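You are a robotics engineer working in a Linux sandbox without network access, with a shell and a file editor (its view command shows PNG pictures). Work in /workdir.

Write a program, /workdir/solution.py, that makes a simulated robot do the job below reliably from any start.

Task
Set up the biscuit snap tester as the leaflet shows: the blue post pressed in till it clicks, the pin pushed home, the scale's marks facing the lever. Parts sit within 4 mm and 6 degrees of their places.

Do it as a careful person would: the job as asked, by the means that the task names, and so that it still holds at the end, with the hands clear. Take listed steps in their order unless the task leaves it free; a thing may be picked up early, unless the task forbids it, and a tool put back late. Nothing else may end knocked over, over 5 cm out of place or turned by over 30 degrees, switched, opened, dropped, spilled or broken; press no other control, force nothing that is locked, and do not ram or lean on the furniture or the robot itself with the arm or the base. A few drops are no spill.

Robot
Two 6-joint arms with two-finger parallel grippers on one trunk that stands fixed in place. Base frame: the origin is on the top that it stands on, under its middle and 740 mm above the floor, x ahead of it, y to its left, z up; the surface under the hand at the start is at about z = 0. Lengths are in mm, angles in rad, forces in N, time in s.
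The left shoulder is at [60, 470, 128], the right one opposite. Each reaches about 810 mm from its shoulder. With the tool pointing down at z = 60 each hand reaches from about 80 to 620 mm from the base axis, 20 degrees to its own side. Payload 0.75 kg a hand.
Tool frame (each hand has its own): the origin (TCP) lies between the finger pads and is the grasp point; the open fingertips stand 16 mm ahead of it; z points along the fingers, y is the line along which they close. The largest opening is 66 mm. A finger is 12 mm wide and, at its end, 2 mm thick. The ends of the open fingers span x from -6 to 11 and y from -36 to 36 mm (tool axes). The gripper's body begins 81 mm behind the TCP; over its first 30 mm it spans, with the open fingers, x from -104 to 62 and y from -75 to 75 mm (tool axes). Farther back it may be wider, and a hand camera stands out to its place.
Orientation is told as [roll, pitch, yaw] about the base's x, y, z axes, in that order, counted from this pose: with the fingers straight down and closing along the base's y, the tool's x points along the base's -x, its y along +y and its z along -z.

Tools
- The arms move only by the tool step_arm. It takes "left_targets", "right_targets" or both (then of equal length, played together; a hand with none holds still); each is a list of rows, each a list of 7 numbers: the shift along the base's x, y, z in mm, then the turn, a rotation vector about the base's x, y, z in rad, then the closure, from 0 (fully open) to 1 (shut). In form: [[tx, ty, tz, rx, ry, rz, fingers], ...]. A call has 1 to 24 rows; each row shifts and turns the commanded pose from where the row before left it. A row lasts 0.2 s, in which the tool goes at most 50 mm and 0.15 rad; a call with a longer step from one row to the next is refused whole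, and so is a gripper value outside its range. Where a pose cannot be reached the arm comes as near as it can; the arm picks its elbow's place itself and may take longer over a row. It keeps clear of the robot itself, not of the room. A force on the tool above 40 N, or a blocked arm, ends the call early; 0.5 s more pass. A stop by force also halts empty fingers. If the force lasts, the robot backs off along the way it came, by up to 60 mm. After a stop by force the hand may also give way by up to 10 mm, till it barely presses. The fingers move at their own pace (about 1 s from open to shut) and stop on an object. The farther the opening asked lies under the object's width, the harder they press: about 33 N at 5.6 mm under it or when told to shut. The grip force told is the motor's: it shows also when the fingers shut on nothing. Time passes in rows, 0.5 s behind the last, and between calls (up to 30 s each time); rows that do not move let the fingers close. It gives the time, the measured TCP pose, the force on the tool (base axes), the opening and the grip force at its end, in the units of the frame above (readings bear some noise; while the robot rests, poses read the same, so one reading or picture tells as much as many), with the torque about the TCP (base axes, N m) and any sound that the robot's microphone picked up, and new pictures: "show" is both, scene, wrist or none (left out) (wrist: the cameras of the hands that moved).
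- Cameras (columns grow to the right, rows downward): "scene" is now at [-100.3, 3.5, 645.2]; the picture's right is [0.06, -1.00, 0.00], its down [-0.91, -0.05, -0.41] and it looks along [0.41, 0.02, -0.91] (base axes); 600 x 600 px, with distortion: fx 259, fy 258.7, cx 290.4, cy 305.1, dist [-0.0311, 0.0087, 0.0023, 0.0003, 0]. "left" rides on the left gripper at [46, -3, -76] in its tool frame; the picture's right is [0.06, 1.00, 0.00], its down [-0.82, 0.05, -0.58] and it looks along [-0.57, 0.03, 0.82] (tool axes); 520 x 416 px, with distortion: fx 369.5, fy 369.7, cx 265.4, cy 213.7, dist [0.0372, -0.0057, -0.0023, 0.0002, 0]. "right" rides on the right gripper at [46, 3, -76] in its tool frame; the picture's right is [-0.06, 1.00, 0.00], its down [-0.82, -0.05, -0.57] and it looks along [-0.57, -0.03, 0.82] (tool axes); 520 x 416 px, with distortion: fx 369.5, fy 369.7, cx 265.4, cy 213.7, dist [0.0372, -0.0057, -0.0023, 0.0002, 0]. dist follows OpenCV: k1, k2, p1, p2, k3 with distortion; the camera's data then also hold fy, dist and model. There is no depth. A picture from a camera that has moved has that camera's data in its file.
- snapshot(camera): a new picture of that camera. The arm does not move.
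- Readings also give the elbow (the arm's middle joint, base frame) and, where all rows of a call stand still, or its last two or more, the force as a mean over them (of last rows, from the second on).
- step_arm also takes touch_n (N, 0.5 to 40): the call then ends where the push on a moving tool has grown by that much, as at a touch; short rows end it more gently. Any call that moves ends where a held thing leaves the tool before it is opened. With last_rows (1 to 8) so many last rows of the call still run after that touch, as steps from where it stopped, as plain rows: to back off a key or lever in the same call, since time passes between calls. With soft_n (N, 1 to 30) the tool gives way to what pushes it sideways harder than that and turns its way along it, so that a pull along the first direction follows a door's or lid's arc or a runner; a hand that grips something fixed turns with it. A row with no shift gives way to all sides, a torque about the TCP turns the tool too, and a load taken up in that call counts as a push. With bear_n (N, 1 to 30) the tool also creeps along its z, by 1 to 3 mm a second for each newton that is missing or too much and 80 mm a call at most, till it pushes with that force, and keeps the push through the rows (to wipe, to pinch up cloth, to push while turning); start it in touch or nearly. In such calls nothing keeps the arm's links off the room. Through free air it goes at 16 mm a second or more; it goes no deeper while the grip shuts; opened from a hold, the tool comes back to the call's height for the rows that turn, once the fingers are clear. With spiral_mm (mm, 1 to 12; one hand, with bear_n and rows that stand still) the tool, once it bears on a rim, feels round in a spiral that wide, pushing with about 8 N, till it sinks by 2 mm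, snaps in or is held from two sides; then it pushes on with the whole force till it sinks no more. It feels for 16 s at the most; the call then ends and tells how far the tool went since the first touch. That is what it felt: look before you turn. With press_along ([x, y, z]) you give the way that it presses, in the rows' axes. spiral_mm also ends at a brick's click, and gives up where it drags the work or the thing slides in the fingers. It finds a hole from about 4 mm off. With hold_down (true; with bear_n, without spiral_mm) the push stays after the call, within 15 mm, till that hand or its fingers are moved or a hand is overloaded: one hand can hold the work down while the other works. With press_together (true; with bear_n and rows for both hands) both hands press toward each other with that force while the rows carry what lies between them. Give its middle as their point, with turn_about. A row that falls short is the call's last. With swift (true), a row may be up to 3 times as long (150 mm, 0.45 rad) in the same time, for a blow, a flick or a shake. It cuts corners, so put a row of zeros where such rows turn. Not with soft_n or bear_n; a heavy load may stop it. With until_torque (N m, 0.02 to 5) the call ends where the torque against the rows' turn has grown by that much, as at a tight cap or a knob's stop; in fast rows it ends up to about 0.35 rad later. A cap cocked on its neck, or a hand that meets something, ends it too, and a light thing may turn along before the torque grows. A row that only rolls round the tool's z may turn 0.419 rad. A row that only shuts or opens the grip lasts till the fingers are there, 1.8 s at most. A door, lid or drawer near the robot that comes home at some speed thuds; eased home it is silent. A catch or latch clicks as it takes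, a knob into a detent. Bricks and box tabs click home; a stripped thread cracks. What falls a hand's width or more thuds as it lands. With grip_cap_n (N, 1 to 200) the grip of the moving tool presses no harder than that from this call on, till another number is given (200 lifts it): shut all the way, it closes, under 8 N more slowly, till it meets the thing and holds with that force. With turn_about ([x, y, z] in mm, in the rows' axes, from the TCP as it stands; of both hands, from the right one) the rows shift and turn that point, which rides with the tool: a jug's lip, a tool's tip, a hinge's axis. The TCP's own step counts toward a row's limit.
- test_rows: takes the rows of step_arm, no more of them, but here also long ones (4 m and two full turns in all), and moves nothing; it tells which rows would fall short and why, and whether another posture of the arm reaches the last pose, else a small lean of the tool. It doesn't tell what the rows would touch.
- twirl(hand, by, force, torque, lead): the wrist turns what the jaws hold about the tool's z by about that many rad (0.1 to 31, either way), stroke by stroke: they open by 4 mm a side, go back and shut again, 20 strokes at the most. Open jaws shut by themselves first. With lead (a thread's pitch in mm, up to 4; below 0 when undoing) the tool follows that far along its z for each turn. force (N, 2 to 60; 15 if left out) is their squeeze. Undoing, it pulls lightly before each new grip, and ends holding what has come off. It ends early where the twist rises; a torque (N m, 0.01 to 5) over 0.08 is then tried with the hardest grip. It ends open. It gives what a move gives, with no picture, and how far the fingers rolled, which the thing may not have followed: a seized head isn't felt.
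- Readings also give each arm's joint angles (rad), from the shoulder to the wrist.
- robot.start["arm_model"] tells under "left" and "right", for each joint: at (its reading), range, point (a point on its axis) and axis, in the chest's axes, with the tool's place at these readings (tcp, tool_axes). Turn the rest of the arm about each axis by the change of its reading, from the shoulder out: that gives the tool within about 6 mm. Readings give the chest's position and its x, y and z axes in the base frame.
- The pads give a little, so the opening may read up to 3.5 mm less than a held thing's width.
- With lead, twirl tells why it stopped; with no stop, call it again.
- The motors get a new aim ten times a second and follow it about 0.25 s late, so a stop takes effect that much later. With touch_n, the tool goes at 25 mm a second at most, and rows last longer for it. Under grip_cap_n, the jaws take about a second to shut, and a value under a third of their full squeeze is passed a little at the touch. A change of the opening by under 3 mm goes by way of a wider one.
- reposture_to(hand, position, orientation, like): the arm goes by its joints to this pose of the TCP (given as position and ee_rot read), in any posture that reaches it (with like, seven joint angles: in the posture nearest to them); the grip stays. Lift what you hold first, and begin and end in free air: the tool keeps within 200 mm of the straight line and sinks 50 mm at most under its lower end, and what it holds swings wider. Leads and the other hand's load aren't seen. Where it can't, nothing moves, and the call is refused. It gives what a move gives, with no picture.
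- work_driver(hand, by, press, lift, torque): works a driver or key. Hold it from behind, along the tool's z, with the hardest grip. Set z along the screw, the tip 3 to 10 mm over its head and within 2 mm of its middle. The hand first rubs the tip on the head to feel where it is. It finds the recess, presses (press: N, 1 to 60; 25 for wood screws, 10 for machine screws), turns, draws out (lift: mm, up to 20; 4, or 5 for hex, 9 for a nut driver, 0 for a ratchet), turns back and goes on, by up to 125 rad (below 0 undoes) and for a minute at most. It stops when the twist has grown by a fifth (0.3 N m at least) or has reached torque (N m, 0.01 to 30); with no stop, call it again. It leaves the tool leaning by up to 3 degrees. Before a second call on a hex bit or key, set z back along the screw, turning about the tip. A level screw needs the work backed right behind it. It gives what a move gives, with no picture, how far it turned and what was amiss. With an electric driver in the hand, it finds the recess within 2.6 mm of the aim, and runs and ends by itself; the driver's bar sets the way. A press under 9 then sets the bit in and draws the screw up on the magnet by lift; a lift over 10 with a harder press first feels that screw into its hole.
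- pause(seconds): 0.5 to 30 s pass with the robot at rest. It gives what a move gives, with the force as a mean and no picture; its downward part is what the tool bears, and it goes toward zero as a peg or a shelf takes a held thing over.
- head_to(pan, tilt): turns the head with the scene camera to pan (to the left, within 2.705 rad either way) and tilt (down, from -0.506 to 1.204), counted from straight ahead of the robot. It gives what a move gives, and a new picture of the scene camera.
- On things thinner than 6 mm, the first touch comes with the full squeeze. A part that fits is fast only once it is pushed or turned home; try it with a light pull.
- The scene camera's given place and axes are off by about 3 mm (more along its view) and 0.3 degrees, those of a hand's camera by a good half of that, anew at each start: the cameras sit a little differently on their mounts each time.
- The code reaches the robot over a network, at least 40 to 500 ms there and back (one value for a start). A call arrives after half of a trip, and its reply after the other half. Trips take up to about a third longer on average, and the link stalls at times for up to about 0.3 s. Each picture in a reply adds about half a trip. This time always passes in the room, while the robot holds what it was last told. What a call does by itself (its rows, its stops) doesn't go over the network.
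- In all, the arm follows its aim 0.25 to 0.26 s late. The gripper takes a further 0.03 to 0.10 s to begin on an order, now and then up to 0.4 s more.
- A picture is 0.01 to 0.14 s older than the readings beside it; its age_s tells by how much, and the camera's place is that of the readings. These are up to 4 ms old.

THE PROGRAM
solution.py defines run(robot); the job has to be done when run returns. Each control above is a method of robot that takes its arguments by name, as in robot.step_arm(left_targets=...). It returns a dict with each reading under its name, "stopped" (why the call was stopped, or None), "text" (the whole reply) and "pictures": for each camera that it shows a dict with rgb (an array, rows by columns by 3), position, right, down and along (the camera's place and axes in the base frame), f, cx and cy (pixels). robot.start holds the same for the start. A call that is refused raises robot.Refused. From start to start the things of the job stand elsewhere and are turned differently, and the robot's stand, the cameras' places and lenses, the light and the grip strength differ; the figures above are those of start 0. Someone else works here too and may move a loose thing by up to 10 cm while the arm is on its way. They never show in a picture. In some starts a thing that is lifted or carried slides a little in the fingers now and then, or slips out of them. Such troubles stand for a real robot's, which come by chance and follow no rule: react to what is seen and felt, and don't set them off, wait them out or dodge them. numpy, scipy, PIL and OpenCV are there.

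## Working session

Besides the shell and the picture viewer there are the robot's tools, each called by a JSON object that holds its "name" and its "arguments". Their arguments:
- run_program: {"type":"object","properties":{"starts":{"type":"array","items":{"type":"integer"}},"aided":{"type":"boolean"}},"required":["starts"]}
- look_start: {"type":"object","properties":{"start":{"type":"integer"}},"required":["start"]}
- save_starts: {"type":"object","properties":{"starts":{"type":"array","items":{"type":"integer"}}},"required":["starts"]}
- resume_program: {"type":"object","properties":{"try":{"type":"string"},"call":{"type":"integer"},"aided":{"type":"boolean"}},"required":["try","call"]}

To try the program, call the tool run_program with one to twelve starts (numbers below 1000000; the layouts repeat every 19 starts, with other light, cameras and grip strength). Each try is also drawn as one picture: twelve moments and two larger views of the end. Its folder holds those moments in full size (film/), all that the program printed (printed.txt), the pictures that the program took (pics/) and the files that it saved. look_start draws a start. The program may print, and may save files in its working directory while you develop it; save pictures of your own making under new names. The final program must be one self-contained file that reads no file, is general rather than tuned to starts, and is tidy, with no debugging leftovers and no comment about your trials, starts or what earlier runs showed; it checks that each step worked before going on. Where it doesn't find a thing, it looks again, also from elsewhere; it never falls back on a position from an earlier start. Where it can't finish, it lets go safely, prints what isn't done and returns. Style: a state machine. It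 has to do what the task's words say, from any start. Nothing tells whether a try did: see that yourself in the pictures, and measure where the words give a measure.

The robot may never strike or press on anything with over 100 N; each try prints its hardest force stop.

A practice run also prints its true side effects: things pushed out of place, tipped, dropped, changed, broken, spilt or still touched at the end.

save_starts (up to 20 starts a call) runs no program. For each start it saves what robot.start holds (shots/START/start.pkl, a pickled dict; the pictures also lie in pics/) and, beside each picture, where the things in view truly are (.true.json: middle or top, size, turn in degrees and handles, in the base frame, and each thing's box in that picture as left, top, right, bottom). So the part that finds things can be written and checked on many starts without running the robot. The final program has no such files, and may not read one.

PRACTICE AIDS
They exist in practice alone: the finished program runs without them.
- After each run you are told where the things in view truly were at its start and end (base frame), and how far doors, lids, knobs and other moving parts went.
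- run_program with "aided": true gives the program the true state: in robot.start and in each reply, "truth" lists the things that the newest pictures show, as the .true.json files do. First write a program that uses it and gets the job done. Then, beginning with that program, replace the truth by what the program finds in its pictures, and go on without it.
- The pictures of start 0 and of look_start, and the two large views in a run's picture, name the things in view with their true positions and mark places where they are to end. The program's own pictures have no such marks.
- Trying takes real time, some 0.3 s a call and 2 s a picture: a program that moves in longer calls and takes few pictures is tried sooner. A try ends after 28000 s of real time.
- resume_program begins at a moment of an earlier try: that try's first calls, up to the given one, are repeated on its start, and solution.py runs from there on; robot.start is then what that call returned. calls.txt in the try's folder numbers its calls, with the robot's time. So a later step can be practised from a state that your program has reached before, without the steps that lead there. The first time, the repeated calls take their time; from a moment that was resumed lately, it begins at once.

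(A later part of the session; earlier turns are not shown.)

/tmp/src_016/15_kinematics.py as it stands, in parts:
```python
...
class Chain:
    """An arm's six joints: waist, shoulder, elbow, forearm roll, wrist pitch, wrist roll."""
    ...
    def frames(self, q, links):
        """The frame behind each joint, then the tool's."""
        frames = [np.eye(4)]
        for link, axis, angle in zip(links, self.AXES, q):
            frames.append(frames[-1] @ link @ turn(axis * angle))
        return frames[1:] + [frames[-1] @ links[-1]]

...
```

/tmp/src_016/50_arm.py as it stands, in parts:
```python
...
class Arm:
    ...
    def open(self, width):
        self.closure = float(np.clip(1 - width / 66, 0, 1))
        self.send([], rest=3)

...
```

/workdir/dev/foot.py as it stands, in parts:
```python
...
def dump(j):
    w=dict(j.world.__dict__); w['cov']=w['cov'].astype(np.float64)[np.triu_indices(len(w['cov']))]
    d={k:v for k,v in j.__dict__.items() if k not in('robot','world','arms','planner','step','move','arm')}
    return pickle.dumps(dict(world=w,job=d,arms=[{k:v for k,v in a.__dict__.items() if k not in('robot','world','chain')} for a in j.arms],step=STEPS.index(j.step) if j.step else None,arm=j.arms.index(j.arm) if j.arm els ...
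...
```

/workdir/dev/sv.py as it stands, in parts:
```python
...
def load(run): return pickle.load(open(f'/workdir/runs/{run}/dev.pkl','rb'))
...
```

View /workdir/pics/m.png

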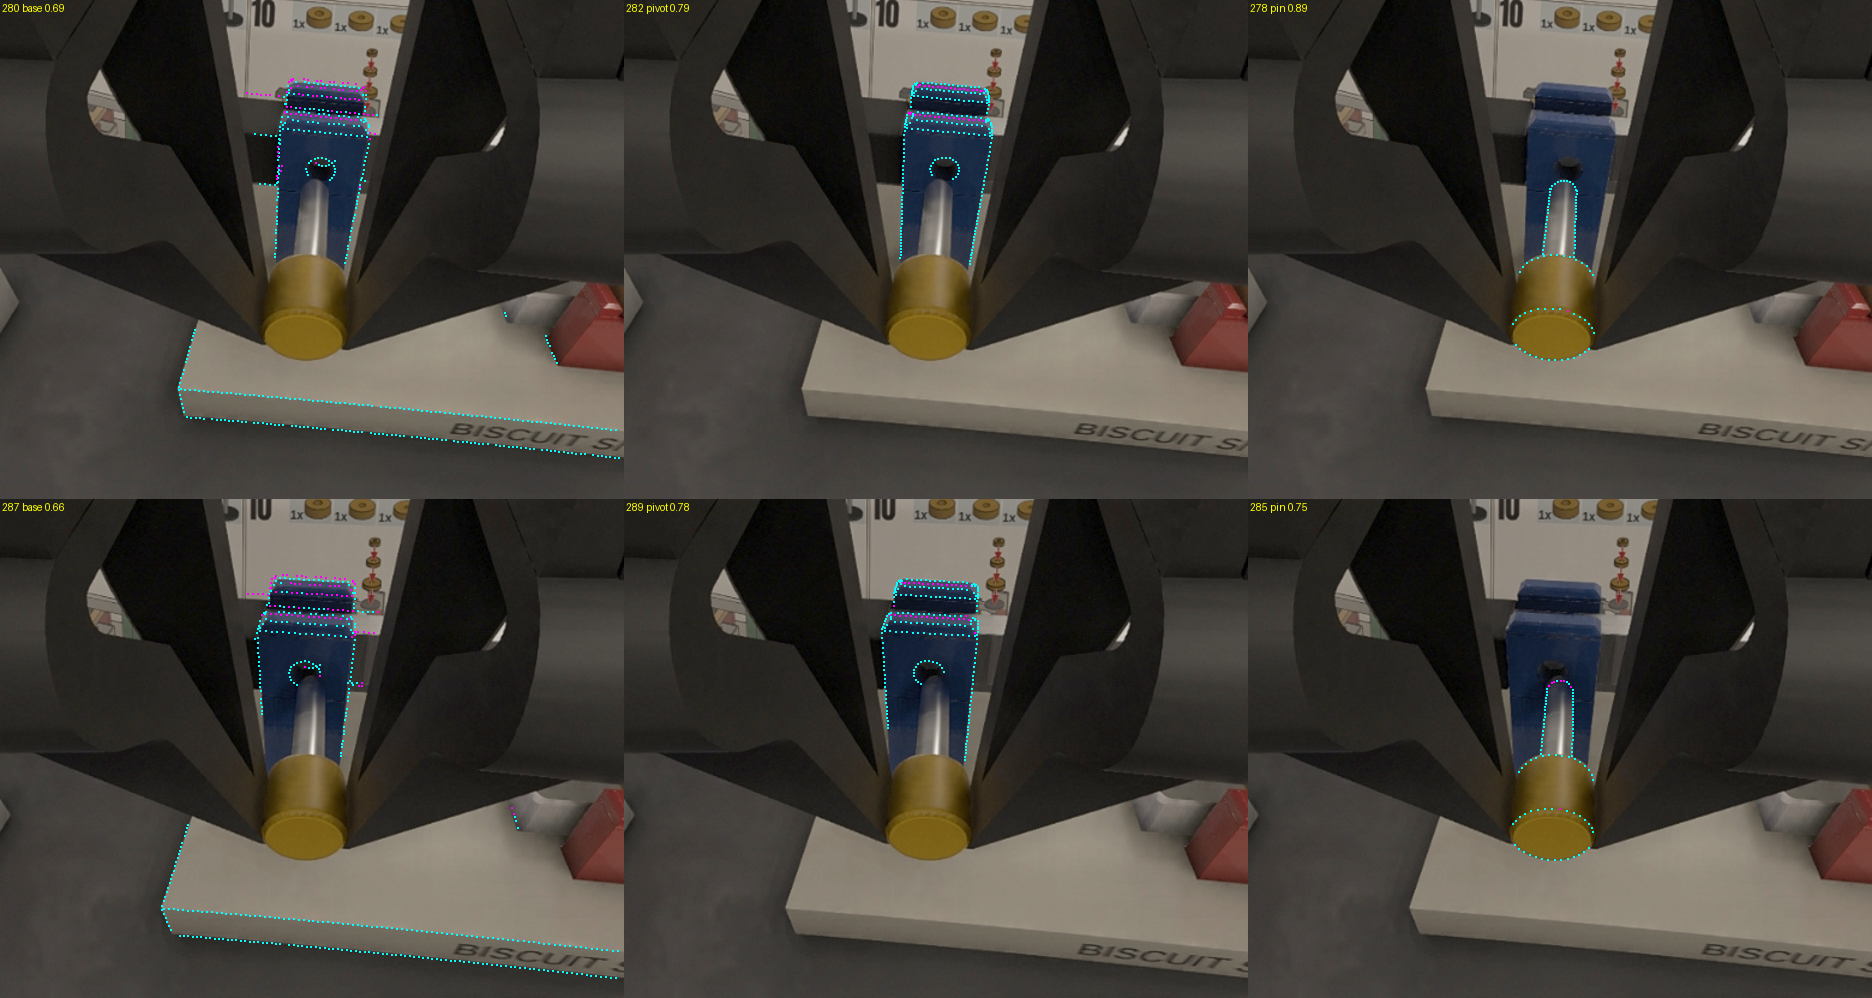

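```bash
cd /workdir && cat > dev/mj.py <<'E'
"""mj.py RUN from to: joint steps in mrad"""
import pickle,sys,numpy as np
D=pickle.load(open(f'/workdir/runs/{sys.argv[1]}/dev.pkl','rb'))
J=[0,1,2,4] if len(sys.argv)<5 else [int(c) for c in sys.argv[4]]
f=lambda v:' '.join('%4.0f'%(1e3*v[j]) for j in J)
for m in D['moves']:
    if int(sys.argv[2])<=m['n']<=int(sys.argv[3]): print(m['n'],'F' if m['free'] else 'P','want',f(m['path'][-1]-m['q0']),'|got',f(m['q']-m['q0']),'|lo',f(m['edges'][0]),'|hi',f(m['edges'][1]),'|lead',f(m['o']-m['q']))
E
python3 dev/mj.py 016_start28 302 311; python3 dev/mj.py 016_start28 320 326;  python3 dev/mj.py 016_start28 357 363; python3 dev/mj.py 016_start28 373 386; python3 dev/mj.py 016_start19 569 581
```

```text
302 F want   92 -372  450 -228 |got   95 -384  460 -234 |lo   -0  -47   -6  -11 |hi    5   -6   11    0 |lead    2  -34    1   -5
304 F want   33    0   13  -75 |got   31   -1   14  -70 |lo   -2  -36  -14   -5 |hi    3    4    3    5 |lead    5  -15    2  -10
306 F want   22    0    0  -30 |got   20    1    1  -33 |lo   -2  -36  -15   -8 |hi    4    4    2    2 |lead    6  -17   -8   -6
307 F want    0    0    0    0 |got   -0   -0   -0   -0 |lo   -1  -36  -15   -7 |hi    5    4    2    3 |lead    2  -16   -6   -2
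308 F want    0    0    0    2 |got    0    0   -1    2 |lo   -1  -36  -15   -7 |hi    5    4    2    3 |lead    2  -16   -6    3
309 P want  -15   52  -79   98 |got  -20   59  -78  103 |lo   -1  -36  -15   -7 |hi    5    4    2    3 |lead    5   -3  -16   -2
310 P want   10   -2   -8   -3 |got   -0    1   -5    1 |lo   -1  -36  -15   -7 |hi    5    4    2    3 |lead   16  -39  -18  -11
311 P want   14   -3   -1   -8 |got    1   -1   -1    0 |lo   -1  -36  -15   -7 |hi    5    4    2    3 |lead   18  -39  -16  -15
320 F want    0  -10    0   24 |got   -1   -9    1   26 |lo   -1  -36  -15   -7 |hi    5    4    2    3 |lead    3  -37   -7    1
322 F want   17    0    0  -21 |got   16   -1   -3  -21 |lo   -1  -37  -15   -8 |hi    5    4    2    2 |lead    6  -15   -3   -8
323 F want    0    0    5   -2 |got   -0    0    3   -6 |lo   -0  -37  -15   -8 |hi    6    4    2    2 |lead    3  -16    5   -4
324 F want    5    0    0    6 |got    6   -0   -0    7 |lo   -0  -37  -14   -5 |hi    6    4    4    3 |lead    4  -16   -5    2
325 P want    6   14  -18    6 |got    3   24  -20   14 |lo   -1  -37  -14   -6 |hi    5    4    4    2 |lead    8   -5  -13   -5
326 P want    9   -4   -8   -6 |got   -1    1   -6    4 |lo   -1  -37  -14   -6 |hi    5    4    4    2 |lead   14  -41  -16  -15
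357 F want   27    0    9  -52 |got   27   -1    9  -47 |lo    1  -38  -11   -4 |hi    5    1    5    3 |lead    4  -17    5   -9
359 F want  -20    0   11  -31 |got  -19   -1   10  -27 |lo    1  -38  -11   -7 |hi    4    1    5    1 |lead   -1  -18    5  -11
360 F want    5    0    0   -4 |got    5    0   -0   -5 |lo   -0  -38  -11   -9 |hi    4    1    5   -0 |lead    4  -19   -3   -8
361 F want    0    0    0    0 |got   -0    0   -0   -0 |lo   -0  -38  -11   -8 |hi    4    1    5    1 |lead    2  -19   -3   -4
362 P want    0   23  -30   27 |got   -3   27  -27   29 |lo   -0  -38  -11   -8 |hi    4    1    5    1 |lead    8   -3  -14   -2
363 P want    9    2  -12   -1 |got   -2    9   -6    4 |lo   -0  -38  -11   -8 |hi    4    1    5    1 |lead   15   -7  -16  -13
373 F want  -13    0    0   18 |got  -11   -0    1   17 |lo   -0  -38  -11   -8 |hi    4    1    5    1 |lead   -1  -18   -4    2
375 F want  -18    0    9  -17 |got  -17   -1    9  -17 |lo   -1  -38  -11   -8 |hi    4    1    5    1 |lead   -1  -18    5   -7
376 F want    3    0    0    0 |got   -0   -0    0   -0 |lo   -1  -38  -11   -7 |hi    3    1    5    1 |lead    6  -18   -3   -3
377 F want    3    0    0    0 |got    1   -1   -1    0 |lo    1  -38  -11   -7 |hi    7    1    5    1 |lead    9  -18   -2   -3
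378 F want    4    0    0    0 |got    8    1   -1   -2 |lo    2  -38  -11   -7 |hi    8    1    5    1 |lead    4  -19   -2   -1
379 P want   19  -10   17  -49 |got   21  -11   17  -47 |lo    0  -38  -11   -7 |hi    5    1    5    1 |lead    3  -37    5   -9
380 P want   10   12  -16   -0 |got   13   15  -19    0 |lo    0  -38  -11   -7 |hi    5    1    5    1 |lead    2   -3   -7   -3
381 P want   11   11  -17    1 |got    8    8  -12    2 |lo    0  -38  -11   -7 |hi    5    1    5    1 |lead    9    3  -15    1
382 P want   11   10  -16    1 |got    8   10  -15    3 |lo    0  -38  -11   -7 |hi    5    1    5    1 |lead    9    1  -13   -0
383 P want   12    9  -15    0 |got    9    9  -14    3 |lo    0  -38  -11   -7 |hi    5    1    5    1 |lead    8    1  -12   -6
384 P want   12   10  -15   -1 |got   11    9  -15    1 |lo    0  -38  -11   -7 |hi    5    1    5    1 |lead    6    1  -11   -9
385 P want   10   10  -15    0 |got    8   13  -20   10 |lo    0  -38  -11   -7 |hi    5    1    5    1 |lead    7   -2   -6   -9
386 P want    7    4   -4   -8 |got    7    4   -5   -7 |lo    0  -38  -11   -7 |hi    5    1    5    1 |lead    5    0  -10   -9
569 F want  380  -49 -390  440 |got  383  -56 -378  430 |lo   -8  -40  -18   -2 |hi   -3   -5   -6    4 |lead   -6    2  -29   15
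571 F want    0    0   51  -53 |got    0    1   54  -54 |lo  -10  -34  -27    7 |hi   -5    1  -16   13 |lead   -8  -18  -19    8
573 F want    0    0    9  -15 |got   -0   -2    4  -11 |lo  -10  -34  -29    7 |hi   -5    1  -18   14 |lead   -7  -14  -12    3
574 F want    0    0    9   -8 |got    0    0   -0   -3 |lo  -10  -34  -27    5 |hi   -5    1  -15   12 |lead   -7  -16   -6    0
575 F want    0    0    9   -4 |got   -1    0    0    0 |lo  -10  -34  -25    2 |hi   -5    1   -8   11 |lead   -6  -17    0   -2
576 F want    0    0    8   -4 |got   -0   -0   10   -7 |lo  -10  -34  -21   -3 |hi   -5    1   -2    8 |lead   -7  -16   -4    1
577 F want    0    0    0    0 |got   -1    0   -0    3 |lo  -10  -34  -22   -1 |hi   -5    1   -3    9 |lead   -7  -17  -12    2
578 F want    0    0    0   -1 |got   -4    0   -3   -0 |lo  -10  -34  -22   -1 |hi   -5    1   -3    9 |lead   -4  -16  -10   -2
579 P want    3   -4   18  -18 |got    0   -2   13  -19 |lo  -10  -34  -22   -2 |hi   -5    1   -3    8 |lead   -3  -35    2   -1
580 P want    2   -0   12   -7 |got   -0   -2    3   -4 |lo  -10  -34  -22   -2 |hi   -5    1   -3    8 |lead   -3  -33    6   -5
581 P want    3    3   11   -3 |got   -0   10   12   -3 |lo  -10  -34  -22   -2 |hi   -5    1   -3    8 |lead   -2   -5   -4   -2
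```

```bash
cd /workdir && cat > dev/jm.py <<'E'
from lib import *
R={}
for f in sorted(glob.glob('/workdir/runs/01[356]_*/dev.pkl')):
    R[f.split('/')[3]]=pickle.load(open(f,'rb'))['moves']
pickle.dump(R,open('/tmp/moves.pkl','wb'))
E
cat > dev/jn.py <<'E'
from lib import *
R=pickle.load(open('/tmp/moves.pkl','rb'))
MASS=dict(large=.2,medium=.1,small=.05,lever=.2)
for j in range(6):
    rows=[]
    for r,M in R.items():
        for m in M:
            last=m['path'][-1]-(m['path'][-2] if len(m['path'])>1 else m['q0']); got=m['q']-m['q0']; q=m['q']
            if not m['free'] or abs(last[j])<.002 or (len(m['path'])==1 and got[j]*np.sign(last[j])<.002): continue
            big=np.abs(m['path'][-1]-m['q0']).max()>.12
            ch=Chain((0,0,0)); F=ch.frames(q,ch.links); ax=F[j][:3,:3]@Chain.AXES[j]; o=F[j][:3,3]
            tq=[np.cross(F[k][:3,3]-o,-Z)@ax/1000 for k in(2,3,6)]
            s=np.sign(last[j])
            rows.append((r+m['side'],big,s,*tq,MASS.get(m['load'],0.03*bool(m['load']))*tq[2],1e3*(m['o']-q)[j],1e3*m['edges'][int(s>0),j],abs(last[j])))
    g=np.array([r[0] for r in rows]); A=np.array([r[1:] for r in rows],float); big=A[:,0]>0; s=A[:,1]; y=A[:,6]
    Xm=np.c_[np.ones(len(A)),s,A[:,2:6],s[:,None]*np.abs(A[:,4:5])]
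    for sel,nm in((~big,'small'),(big,'big')):
        c=np.linalg.lstsq(Xm[sel],y[sel],rcond=None)[0]; e=y-Xm@c; e2=e.copy(); par=[]
        for u in set(g):
            k=(g==u)&sel
            if k.sum()>8: B=np.c_[np.ones(k.sum()),s[k]]; p=np.linalg.lstsq(B,e[k],rcond=None)[0]; e2[k]-=B@p; par.append(p)
        rs=lambda v:'%.1f/%.1f'%(1.48*np.median(np.abs(v)),np.percentile(np.abs(v),95))
        print(j,nm,sel.sum(),c.round(1),'model',rs(e[sel]),'per-run',rs(e2[sel]),np.std(par,0),'now',rs((y-A[:,7])[sel]),'bias %.1f'%np.mean(((y-A[:,7])*s)[sel]))
E
python3 dev/jm.py; python3 dev/jn.py
```

```text
0 small 1144 [-0.1  2.9  0.   0.   0.   0.   0. ] model 2.5/6.0 per-run 2.1/5.2 [1.28 0.65] now 2.4/5.5 bias -0.3
0 big 1299 [-52.8  32.7   0.    0.    0.    0.    0. ] model 47.6/91.9 per-run 3.2/30.6 [398.81  35.73] now 4.2/21.4 bias 6.2
1 small 2224 [ -18.4   12.3 -111.9   82.1  -47.9  -43.4   13.8] model 3.8/8.9 per-run 3.5/7.9 [12.35 12.69] now 4.2/11.9 bias -1.1
1 big 2045 [  76.7   17.1  414.4 -595.5  214.9  305.7  -27. ] model 27.3/41.9 per-run 16.3/44.6 [236.6   46.15] now 10.7/29.1 bias -4.8
2 small 2437 [ 11.6  -6.3  -0.   12.9 -78.7 -52.9  53.4] model 5.4/14.5 per-run 5.1/13.6 [26.57 19.54] now 4.2/10.7 bias -0.4
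2 big 2083 [ 1434.2   634.5     0.  -5847.6  1342.1 -5492.1 -1886.2] model 244.6/503.6 per-run 133.8/347.8 [1666.23  684.81] now 6.4/21.8 bias 10.2
3 small 1925 [  0.    1.8   0.   -0.  -55.7 -51.6  10.6] model 2.8/5.6 per-run 2.8/5.5 [1.27 0.87] now 3.1/6.7 bias -1.2
3 big 1607 [   -94.9     75.4     -0.       0.    3487.4 -20414.3   1408.5] model 158.5/291.8 per-run 48.8/217.9 [691.58  80.31] now 3.9/10.6 bias 7.8
4 small 3104 [  0.1   3.7  -4.   -0.   -6.8 -33.4  30.2] model 4.4/9.2 per-run 4.0/8.7 [8.92 8.61] now 4.3/8.9 bias -0.8
4 big 2073 [-1821.7    -3.1 -6190.1    -0.    -38.8 11041.3  1137.8] model 99.5/442.2 per-run 101.7/367.2 [933.15 251.48] now 6.0/17.1 bias 6.4
5 small 2369 [-0.2  2.7  4.1  0.   0.  -0.   0. ] model 3.9/8.3 per-run 3.8/8.2 [2.21 2.62] now 3.9/8.8 bias -0.3
5 big 1992 [-56.9  12.8 147.8   0.   -0.    0.   -0. ] model 84.2/81.3 per-run 7.3/24.4 [551.63 132.09] now 5.8/17.1 bias 1.5
```

```bash
cd /workdir && wc -l src/*
```

```text
    93 src/10_math.py
    65 src/15_kinematics.py
   157 src/20_shapes.py
    59 src/21_models.py
   142 src/22_parts.py
   231 src/30_vision.py
    70 src/40_belief.py
    83 src/45_world.py
   241 src/50_arm.py
   128 src/60_plan.py
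   111 src/70_eyes.py
   125 src/75_search.py
   202 src/78_fit.py
   381 src/80_job.py
  2088 total
```

```bash
cd /workdir && cat src/50_arm.py src/78_fit.py
```

```text
# ---------------------------------------------------------------- moving an arm

class Stopped(Exception):
    """A move ended early."""


class Arm:
    """An arm with its hand and camera. Its joints stick, so each is ordered past its goal by a lead that is learnt."""

    PLAY = np.array([2.5, 19, 8, 3, 4.5, 2]) / 1000  # the usual lead
    SAG = np.array([20, 75, 60, 40, 55, 25]) / 1000  # the largest one
    STIFFNESS = np.array([50, 105, 120, 35, 30, 8]) * 1000  # N mm for each rad beyond it
    JOLT = np.array([0.7, 1.5, 1.5, 1, 1.2, 1]) / 1000  # the error of a small step
    SLANT = (1.5, 1.0, 1.0, 3.5, 2.0, 3.5)  # degrees by which a joint's reading may be off
    FLEX = spread(0.5, 0.25)  # what posture and load add to that
    SUBSETS = np.array(list(product((False, True), repeat=6))[1:])

    def __init__(self, robot, world, side):
        self.robot, self.world, self.side, self.camera = robot, world, side, side + " camera"
        self.sign = 1 if side == "left" else -1
        self.chain = Chain((60, 470 * self.sign, 128))
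        self.nodes = [f"{side} joint {k}" for k in range(6)] + [side + " palm"]
        doubts = [spread(0.2, 0.1 + axis * slant) for axis, slant in zip(Chain.AXES, self.SLANT)] + [spread(1.5, 0.2)]
        for node, parent, link, cov in zip(self.nodes, [None] + self.nodes, self.chain.links, doubts):
            world.put(node, parent, link, cov)
        world.loosen(self.nodes[0], spread(5, 0.3))
        world.put(side, self.nodes[-1], np.eye(4), self.FLEX)
        world.put("stand " + side, None, pose(self.chain.shoulder * (1, 1, 0)), spread(0, 0))
        self.q = self.order = self.chain.joints(self.read_pose(robot.start))
        self.edges = np.array([-self.PLAY, self.PLAY])
        self.closure, self.load, self.calibrated, self.parked = 0.0, None, False, False
        self.take(robot.start)
        mount = inv(self.read_pose(robot.start)) @ camera_pose(robot.start["pictures"][side])
        world.put(self.camera, side, mount, spread(2, 0.2))

    def read_pose(self, reply):
        axes = Rotation.from_euler("xyz", reply[self.side + "_ee_rot"]).as_matrix()
        return pose(reply[self.side + "_position"], axes @ DOWN)

    def read_joints(self, reply):
        """The joint angles that best suit both the read angles and the read pose."""
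        T = self.read_pose(reply)
        q = self.chain.joints(T)
        angles = np.delete(reply[self.side + "_joint angles"], 2) * np.where([1, 0, 0, 1, 0, 1], -self.sign, 1)
        J = self.jacobian(T[:3, 3], q) / np.repeat([130, 1.4], 3)[:, None]
        return q + np.linalg.solve(J.T @ J + np.eye(6), angles - q) if norm(angles - q) < 0.05 else angles

    def take(self, reply):
        q = self.read_joints(reply)
        self.world.fade(self.side, np.exp(-0.01 - 1.5 * norm(q - self.q)), self.FLEX)
        self.q, self.reply, self.width = q, reply, reply[self.side + "_width"]
        self.world.hear(reply.get("heard"))
        for node, axis, angle in zip(self.nodes, Chain.AXES, q):
            self.world.drive[node] = turn(axis * angle)

    @property
    def pose(self):
        return self.world.pose(self.side)

    @property
    def held(self):
        return self.world.pose(self.load, self.side)

    def frames(self, q):
        """Where the joints and the tool truly are at the joint readings q."""
        links = [self.world.local[node] for node in self.nodes]
        return self.chain.frames(q, links[:-1] + [links[-1] @ self.world.local[self.side]])

    def solve(self, goal):
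        """The joint readings at which the tool truly is at the goal, or nearest to it."""
        q = self.chain.nearest(goal)
        for _ in range(3):
            q = self.chain.nearest(goal @ inv(self.frames(q)[-1]) @ self.chain.tool(q))
        return q

    def jacobian(self, point, q=None):
        axes = [(T[:3, :3] @ axis, T[:3, 3]) for T, axis in zip(self.frames(self.q if q is None else q), Chain.AXES)]
        return np.array([np.r_[np.cross(axis, point - origin), axis] for axis, origin in axes]).T

    def balls(self):
        """Balls in the tool frame that cover the hand and its load."""
        balls = hand_balls(round(self.width))
        if self.load:
            extra = part_balls(kind_of(self.load))
            balls = np.r_[balls, np.c_[carry(self.held, extra[:, :3]), extra[:, 3]]]
        return balls

    def rows(self, orders, pace):
        """Joint orders as rows of tool steps."""
        aims = [self.chain.tool(self.order)]
        for start, end in zip([self.order] + orders, orders):
            tools = [self.chain.tool(q) for q in np.linspace(start, end, 9)]
            steps = np.array([offset(b, a) for a, b in zip(tools, tools[1:])])
            count = int(8 * max(norm(steps[:, :3]).max() / 42, norm(steps[:, 3:]).max() / 0.135) / pace) + 1
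            aims += [self.chain.tool(q) for q in np.linspace(start, end, count + 1)[1:]]
        return [[*offset(b, a).tolist(), self.closure] for a, b in zip(aims, aims[1:])]

    def reaches(self, tool):
        """Whether the robot lets the hand come down to a pose near its own body."""
        if self.chain.body_room(tool) > 40:
            return True
        rows = self.rows([self.solve(raised(tool, height)) for height in (150, 50, -5)], pace=3)
        return "fall short" not in self.robot.test_rows(**{self.side + "_targets": rows})["text"]

    def send(self, orders, pace=1.0, rest=2, **options):
        rows = self.rows(orders, pace) + [[0.0] * 6 + [self.closure]] * rest
        self.order = [self.order, *orders][-1]
        for first in range(0, len(rows), 24):
            self.take(self.robot.step_arm(**{self.side + "_targets": rows[first:first + 24]}, **options))
            if self.reply["stopped"]:
                self.order = self.q
                raise Stopped
            if "out of reach" in self.reply["text"] or (first + 24 >= len(rows) and np.abs(self.order - self.q).max() > 0.25):
                self.edges = np.array([-self.PLAY, self.PLAY])
                self.aim_at(self.q)
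                raise Stopped

    def aim_at(self, q):
        """Orders joint angles near the present ones by their pose, so that the arm's aim is known exactly."""
        T, self.order = self.chain.tool(q), q
        with suppress(self.robot.Refused):
            self.take(self.robot.reposture_to(
                hand=self.side, position=T[:3, 3].tolist(), like=list(self.reply[self.side + "_joint angles"]),
                orientation=Rotation.from_matrix(T[:3, :3] @ DOWN).as_euler("xyz").tolist()))

    def lead(self, step):
        return np.where(step > 1e-4, self.edges[1], np.where(step < -1e-4, self.edges[0], self.edges.mean(0)))

    def follow(self, path, pace=1.0, free=True):
        """Goes through joint readings. In free air, what is left between order and reading renews the leads."""
        path, self.parked = [self.q] + list(path), False
        orders = []
        for start, end in zip(path, path[1:]):
            ahead = start + self.lead(end - start)
            if np.abs(ahead - (orders[-1] if orders else self.order)).max() > 0.004:
                orders.append(ahead)
            orders.append(ahead + end - start)
        self.send(orders, pace)
        if free:
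            span = norm(np.ptp([self.chain.tool(q)[:3, 3] for q in path], axis=0))
            self.learn(path[-1] - path[-2], self.q - path[-2], span > 20)

    def learn(self, wanted, moved, far):
        for j in np.flatnonzero(np.abs(wanted) > 1e-4):
            way, side, play = np.sign(wanted[j]), int(wanted[j] > 0), self.PLAY[j]
            miss, most = self.order[j] - self.q[j] - self.edges[side, j], 0.5 * play + 0.005
            if far:
                own = other = 0.85 * miss
            elif moved[j] * way > 0.0008:
                own, other = np.clip(miss, -most, most) * np.array([0.6, 0.35])
            else:
                own, other = np.clip(miss + 0.12 * way * play, -0.7 * most, 0.7 * most) * np.array([1, 0.4])
            band = np.clip(self.edges[1, j] - self.edges[0, j] + way * (own - other), 1.4 * play, 2.4 * play)
            self.edges[side, j] = np.clip(self.edges[side, j] + own, -self.SAG[j], self.SAG[j])
            self.edges[1 - side, j] = self.edges[side, j] - way * band

    def glide(self, *goals, pace=1.0, free=True):
        """Takes the tool through poses along straight lines."""
        path = []
        for start, goal in zip((self.pose,) + goals, goals):
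            step = offset(goal, start)
            count = int(norm(step[:3]) / 40) + 1
            path += [self.solve(nudge(start, step * (k + 1) / count)) for k in range(count)]
        self.follow(path, pace, free)

    def give(self, point, force):
        """How much farther the joints must be ordered to lean on a point with a force."""
        return self.jacobian(point)[:3].T @ force / self.STIFFNESS

    def press(self, tip, goal, force=0 * Z):
        """Takes a frame that rides on the tool slowly to a goal, and leans on it there with a force."""
        self.follow([self.solve(goal @ inv(tip)) + self.give(goal[:3, 3], force)], pace=0.12, free=False)

    def trim(self, tip, goal, tolerance, tries=6):
        """Brings a frame that rides on the tool to a goal, within tolerances (mm, degrees) along the goal's axes.

        Joints that would have to turn back are left still where the others can do their work.
        """
        weights = np.kron(np.eye(2), goal[:3, :3].T) / (np.array(tolerance) * (1, 1, 1, DEG, DEG, DEG))[:, None]
        for left in range(tries, -1, -1):
            T = self.pose @ tip
            error = weights @ offset(goal, T)
            if np.abs(error).max() < 1 or not left:
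                return np.abs(error).max()
            J, lead, options = weights @ self.jacobian(T[:3, 3]), self.order - self.q, []
            for used in self.SUBSETS:
                step = np.zeros(6)
                step[used] = np.linalg.solve(J[:, used].T @ J[:, used] + 30 * np.eye(used.sum()), J[:, used].T @ error)
                step = np.clip(self.q + step, Chain.LOW - Chain.SPARE, Chain.HIGH + Chain.SPARE) - self.q
                jolt = used * np.hypot(self.JOLT, 0.12 * (self.lead(step) - lead))
                options.append((norm(error - J @ step) ** 2 + 0.5 * ((J * jolt) ** 2).sum(), step * used))
            self.follow([self.q + min(options, key=lambda option: option[0])[1]])

    def open(self, width):
        self.closure = float(np.clip(1 - width / 66, 0, 1))
        self.send([], rest=3)

    def shut(self, force):
        self.closure = 1.0
        self.send([], rest=4, grip_cap_n=force)

    def ease(self, force=0 * Z):
        """Takes all strain but this force off the joints."""
        self.send([self.q + self.edges.mean(0) + self.give(self.pose[:3, 3], force)], rest=0)

    def gaps(self, path, skip):
        """For joint readings along a path, how near the arm, the hand and its load come to anything."""
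        frames = np.array([self.frames(q) for q in path])
        forearm = np.array([(0, 0, z, 35) for z in range(-240, 0, 60)])
        return np.min([self.world.room(frames[:, -1], self.balls(), skip), lowest(frames[:, -1], self.balls()),
                       self.world.room(frames[:, 3], forearm, skip), self.chain.body_room(frames[:, -1])], 0)

    def travel(self, goal, margin=24):
        """Goes to a pose in free air: up, across and down. A load goes no higher than the things on the way ask for."""
        least = 30 if self.load or norm(offset(goal, self.pose)[:2]) < 120 else 130
        skip, balls, best = [self.load, "stand " + self.side], self.balls(), None
        for pull, height in sorted(product((0, 70, 150), range(least, 300, 25)), key=sum):
            ends = [pose(max(height - lowest(T, balls), 0) * Z) @ T for T in (self.pose, goal)]
            inward = [unit(self.chain.wrist(T) * (1, 1, 0)) * np.clip(norm(self.chain.wrist(T)[:2]) - 230, 0, pull)
                      for T in ends]
            corners = [self.q] + [self.solve(pose(-way) @ T) for T, way in zip(ends, inward)] + [self.solve(goal)]
            path = np.concatenate([np.linspace(a, b, int(np.abs(b - a).max() / 0.06) + 2)
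                                   for a, b in zip(corners, corners[1:])])
            gaps = self.gaps(path, skip)
            gone = np.cumsum(np.r_[0, norm(np.diff([self.chain.tool(q)[:3, 3] for q in path], axis=0))])
            asked = np.minimum(margin, np.minimum(gaps[0] + 0.25 * gone, gaps[-1] + 0.25 * (gone[-1] - gone)) - 4)
            if best is None or (gaps - asked).min() > best[0] + 1:
                best = (gaps - asked).min(), corners
            if best[0] >= -1:
                break
        corners = best[1]
        self.follow([b for a, b, c in zip(corners, corners[1:], corners[2:]) if min(norm(b - a), norm(c - b)) > 0.02]
                    + corners[-1:])

    def park(self):
        if not self.parked:
            self.travel(pose((280, 490 * self.sign, 250), DOWN))
            self.aim_at(self.order)
            self.parked = True


# ---------------------------------------------------------------- seating a part

class Fitting:
    """The last millimetres of a step: the held part is lined up by sight and eased into its seat."""

    def __init__(self, arm, step):
        self.arm, self.world, self.step, self.kind = arm, arm.world, step, kind_of(step.part)

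    @property
    def seat(self):
        return self.world.seat(self.step)

    def error(self, tip=np.eye(4)):
        """Where a frame on the part lies, and how it is turned, in the frame of the seat."""
        return offset(inv(self.seat) @ self.world.pose(self.step.part) @ tip, np.eye(4))

    def short(self):
        """How far the part still is from its seat, along its way in."""
        return -self.error()[:3] @ self.step.way

    def engaged(self, depth=-1.0):
        """Whether the part is this deep on its way in, so that it can only go on or back."""
        error = self.error()
        return self.short() < self.step.depth - depth and norm(np.cross(error[:3], self.step.way)) < 12 and norm(error[3:]) < 1

    def bottom(self):
        """No part can be deeper than its seat: where it seems so, the belief is put right."""
        step, way = self.step, np.r_[self.step.way, 0, 0, 0]
        if self.short() < -0.5:
            raised_part = nudge(self.world.pose(step.part, step.host), (self.short() + 0.5) * way)
            self.world.fuse(step.part, step.host, raised_part, 25 * np.outer(way, way))

    def misfit(self):
        """Looks at the part in its seat, and tells how far off it is as a share of what is allowed; None if it does not show."""
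        world, step, sight = self.world, self.step, glance(self.arm)
        loose = {"lever": X, "pin": Y}.get(step.part, 0 * X)  # the way in which nothing but the hand has placed it
        world.put(step.part, step.host, pose(step.seat + loose * self.error()[:3]), spread(0.5 + 2 * loose, 0.7))
        if step.host in ("lever", "carrier"):
            world.loosen("lever", spread(0.3, (0.3, 0.5, 0.3)))
        sight.see_laden("base", step.marks)
        if not sight.see(step.part, spread(3, 3), spread((4, 4, 12), 6)):
            return None
        self.bottom()
        error = self.error()
        return max(norm(error[:3]) / 4, norm(error[3:]) / (6 * DEG), -error[:3] @ loose / 2)

    def before(self, short, aside=(0, 0, 0)):
        return self.seat @ pose(aside - short * np.array(self.step.way))

    def look(self):
        """Whether the tester shows where it is believed. The part's place in the fingers is renewed too."""
        sight = glance(self.arm)
        sight.see_load(self.arm)
        return sight.see_laden("base", self.step.marks)

    def line_up(self, short, tolerance, tries=6, aside=(0, 0, 0), tip=np.eye(4)):
        return self.arm.trim(self.arm.held @ tip, self.before(short, aside) @ tip, tolerance, tries)

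    def advance(self, short, stride, aside=(0, 0, 0)):
        """Whether the part goes on to this distance from its seat, in strides and without force."""
        stalls = 0
        while self.short() > short + 1.2 and stalls < 3:
            start = self.short()
            wanted = min(stride, start - short, 0.7 * (start - short) + 0.7)
            self.arm.press(self.arm.held, self.before(start - wanted, aside), 0.4 * stalls * self.seat[:3, :3] @ self.step.way)
            stalls += start - self.short() < 0.3 * wanted
        return stalls < 3

    def back_out(self):
        self.arm.ease()
        way = self.seat[:3, :3] @ self.step.way
        for _ in range(8):
            left = self.step.depth + 7 - self.short()
            if left > 2:
                self.arm.press(np.eye(4), pose(-way * min(left, 12)) @ self.arm.pose)

    def run(self):
        """Whether the part went in far enough to let go of it."""
        way_in = {"biscuit": self.lay_biscuit, "lever": self.lay_lever, "pin": self.push_pin,
                  "large": self.thread, "medium": self.thread, "small": self.thread}.get(self.kind, self.plug)
        for attempt in range(5 if way_in == self.plug else 2):
            if attempt or (way_in == self.plug and self.engaged()):
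                self.back_out()
            if way_in(attempt):
                return True
            if self.step.host != "base" and not self.world.clicked:
                break
        return False

    def corners(self, slopes):
        """The corners toward which the arm can tilt the part; the one farthest from the camera is liked best."""
        ahead = -np.sign(carry(inv(self.seat), self.world.pose(self.arm.camera)[:3, 3]))
        ways = ahead * [(1, 1, 0), (1, -1, 0), (-1, 1, 0), (-1, -1, 0)]
        tools = [self.before(self.step.depth + 7) @ turn(np.cross(Z, way * slopes)) @ inv(self.arm.held) for way in ways]
        strains = self.arm.chain.strain(np.array([self.arm.chain.tool(self.arm.solve(tool)) for tool in tools]))
        return ways[np.argsort(strains + (0, 0.4, 0.8, 0.9))[:max(np.isfinite(strains).sum(), 1)]]

    def plug(self, attempt):
        """Tilted and set off, the part dips one corner into its pocket, slides to the pocket's corner and rights itself."""
        arm, depth, light = self.arm, self.step.depth, self.kind == "carrier"
        foot, swing = (np.array([2.8, 2.8, 0]), 20) if light else (SHAPES[self.kind].high * (1, 1, 0), 0.5)
        slopes = np.minimum(np.where(foot < foot.max(), 1.75, 1.25) / (foot + 0.01), 9 * DEG)
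        ways = self.corners(slopes)
        way = ways[max(attempt - 1, 0) % len(ways)]
        tip, inset, tilt = pose(way * foot), min(2.2, 0.4 * foot[:2].min()), np.cross(Z, way * slopes)

        def aim(inset, sunk, share=1.0):
            return self.seat @ tip @ pose((depth - sunk) * Z - inset * way, rot(share * tilt))

        def lean(goal, sideways, down):
            arm.press(arm.held @ tip, goal, self.seat[:3, :3] @ (sideways * way - down * Z) * (0.35 if light else 1))

        def sunk():
            return depth - self.error(tip)[2]

        def gaps():
            return (foot - self.error(tip)[:3] * way)[:2]

        arm.trim(arm.held @ tip, aim(inset, -7), (1.5, 1.5, 2, 1.2, 1.2, 2 * swing), 3)
        self.look()
        arm.trim(arm.held @ tip, aim(inset, -3), (0.9, 0.9, 1.5, 1.2, 1.2, swing), 5)
        for down in (0.3, 1):
            if sunk() < min(1.6, 0.2 * foot[:2].min()):
                lean(aim(inset, 3.5), 0, down)
        for sideways in (0.5, 1.2):
            if gaps().max() > 0.2 and gaps().min() > -1.2:
                lean(aim(-0.5, 3.5), sideways, 1.2)
        if gaps().min() < -1.2 and sunk() < 0.8:
            return False
        for k in range(6):
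            deeper = min(sunk() + 3, depth)
            lean(aim(-0.5, deeper, min(ramp(deeper, 9, 2), ramp(k, 3, 0))), 0.8 * ramp(sunk(), 8, 3), 1 + 0.6 * k)
            if self.short() < 0.8 + light or (k >= 2 and sunk() < 2.5):
                break
        for down in (2, 3, 0):
            self.look()
            if sunk() < 3 or not down or (self.short() < 1.2 + light and norm(self.error()[3:5]) < 2.5 * DEG):
                break
            lean(aim(0, depth, 0), 0, down)
        if self.short() > depth - 5 or norm(self.error()[3:5]) > 4 * DEG:
            return False
        for force in (6, 10, 14, 18):
            if self.kind == "pivot" and not self.world.clicked:
                arm.press(arm.held, self.seat, -force * Z)
        return True

    def lay_biscuit(self, _):
        self.line_up(self.step.depth + 5, (1, 1.5, 2, 1.5, 2, 1.5), 3)
        self.look()
        self.line_up(self.step.depth + 2, (0.6, 1, 1.2, 1, 2, 0.8))
        self.line_up(1, (0.9, 1.5, 1, 1.2, 3, 1.2), 3)
        return self.short() < 4

    def lay_lever(self, _):
        """The lever sinks into the slots with its counterweight well clear of the post, then slides up to it."""
        if not self.engaged(12):
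            aside = (-5, 0, 0)
            self.line_up(self.step.depth + 8, (2, 1, 2, 1.5, 1, 0.6), 3, aside)
            self.look()
            self.line_up(self.step.depth + 4, (1.5, 0.6, 1.5, 1.2, 0.7, 0.3), 6, aside)
            if not self.advance(12, 6, aside):
                return False
            self.look()
            self.advance(1.5, 6, aside)
        stalls = 0
        for _ in range(7):
            start = self.error()[0]
            if abs(start) < 0.6 or stalls > 1:
                break
            wanted = np.clip(-start, -2.2, 2.2)
            self.arm.press(self.arm.held, self.before(min(self.short(), 1.5), X * (start + wanted)))
            stalls += (self.error()[0] - start) / wanted < 0.3
        return self.short() < 6

    def push_pin(self, _):
        """The pin bears slightly down on the post, so as not to lift it, and is wiggled where it sticks."""
        tip, stalls = pose(38 * Y), 0
        if not self.engaged(4):
            self.line_up(self.step.depth + 8, (1, 2, 1, 1, 10, 1), 4, tip=tip)
            self.look()
            self.line_up(self.step.depth + 3, (0.5, 1.5, 0.5, 0.8, 10, 0.8), 7, tip=tip)
        while self.short() > 0.5 and stalls < 7 and self.world.clicked:
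            start, home = self.short(), self.short() < 2
            wanted, wiggle = min(6, 0.7 * start + 1.2), bool(stalls) * rot(2.2 * stalls * Y) @ X
            self.arm.press(self.arm.held, self.before(start - wanted, 0.5 * wiggle - 0.3 * Z * self.engaged(4)),
                           self.seat[:3, 1] * 0.4 * stalls)
            stalls = 0 if start - self.short() > 0.3 * wanted else stalls + 1
            if home and stalls > 1:
                break
        self.look()
        return self.short() < 11

    def thread(self, _):
        if not self.engaged(4):
            self.line_up(self.step.depth + 7, (1.2, 1.2, 2, 1.5, 1.5, 15), 3)
            self.look()
            self.line_up(self.step.depth + 2.5, (0.6, 0.6, 1.5, 1.5, 1.5, 15))
        if not self.advance(self.step.depth - 7, 3.5):
            return False
        self.advance(0.8, 7)
        return self.short() < 6
```

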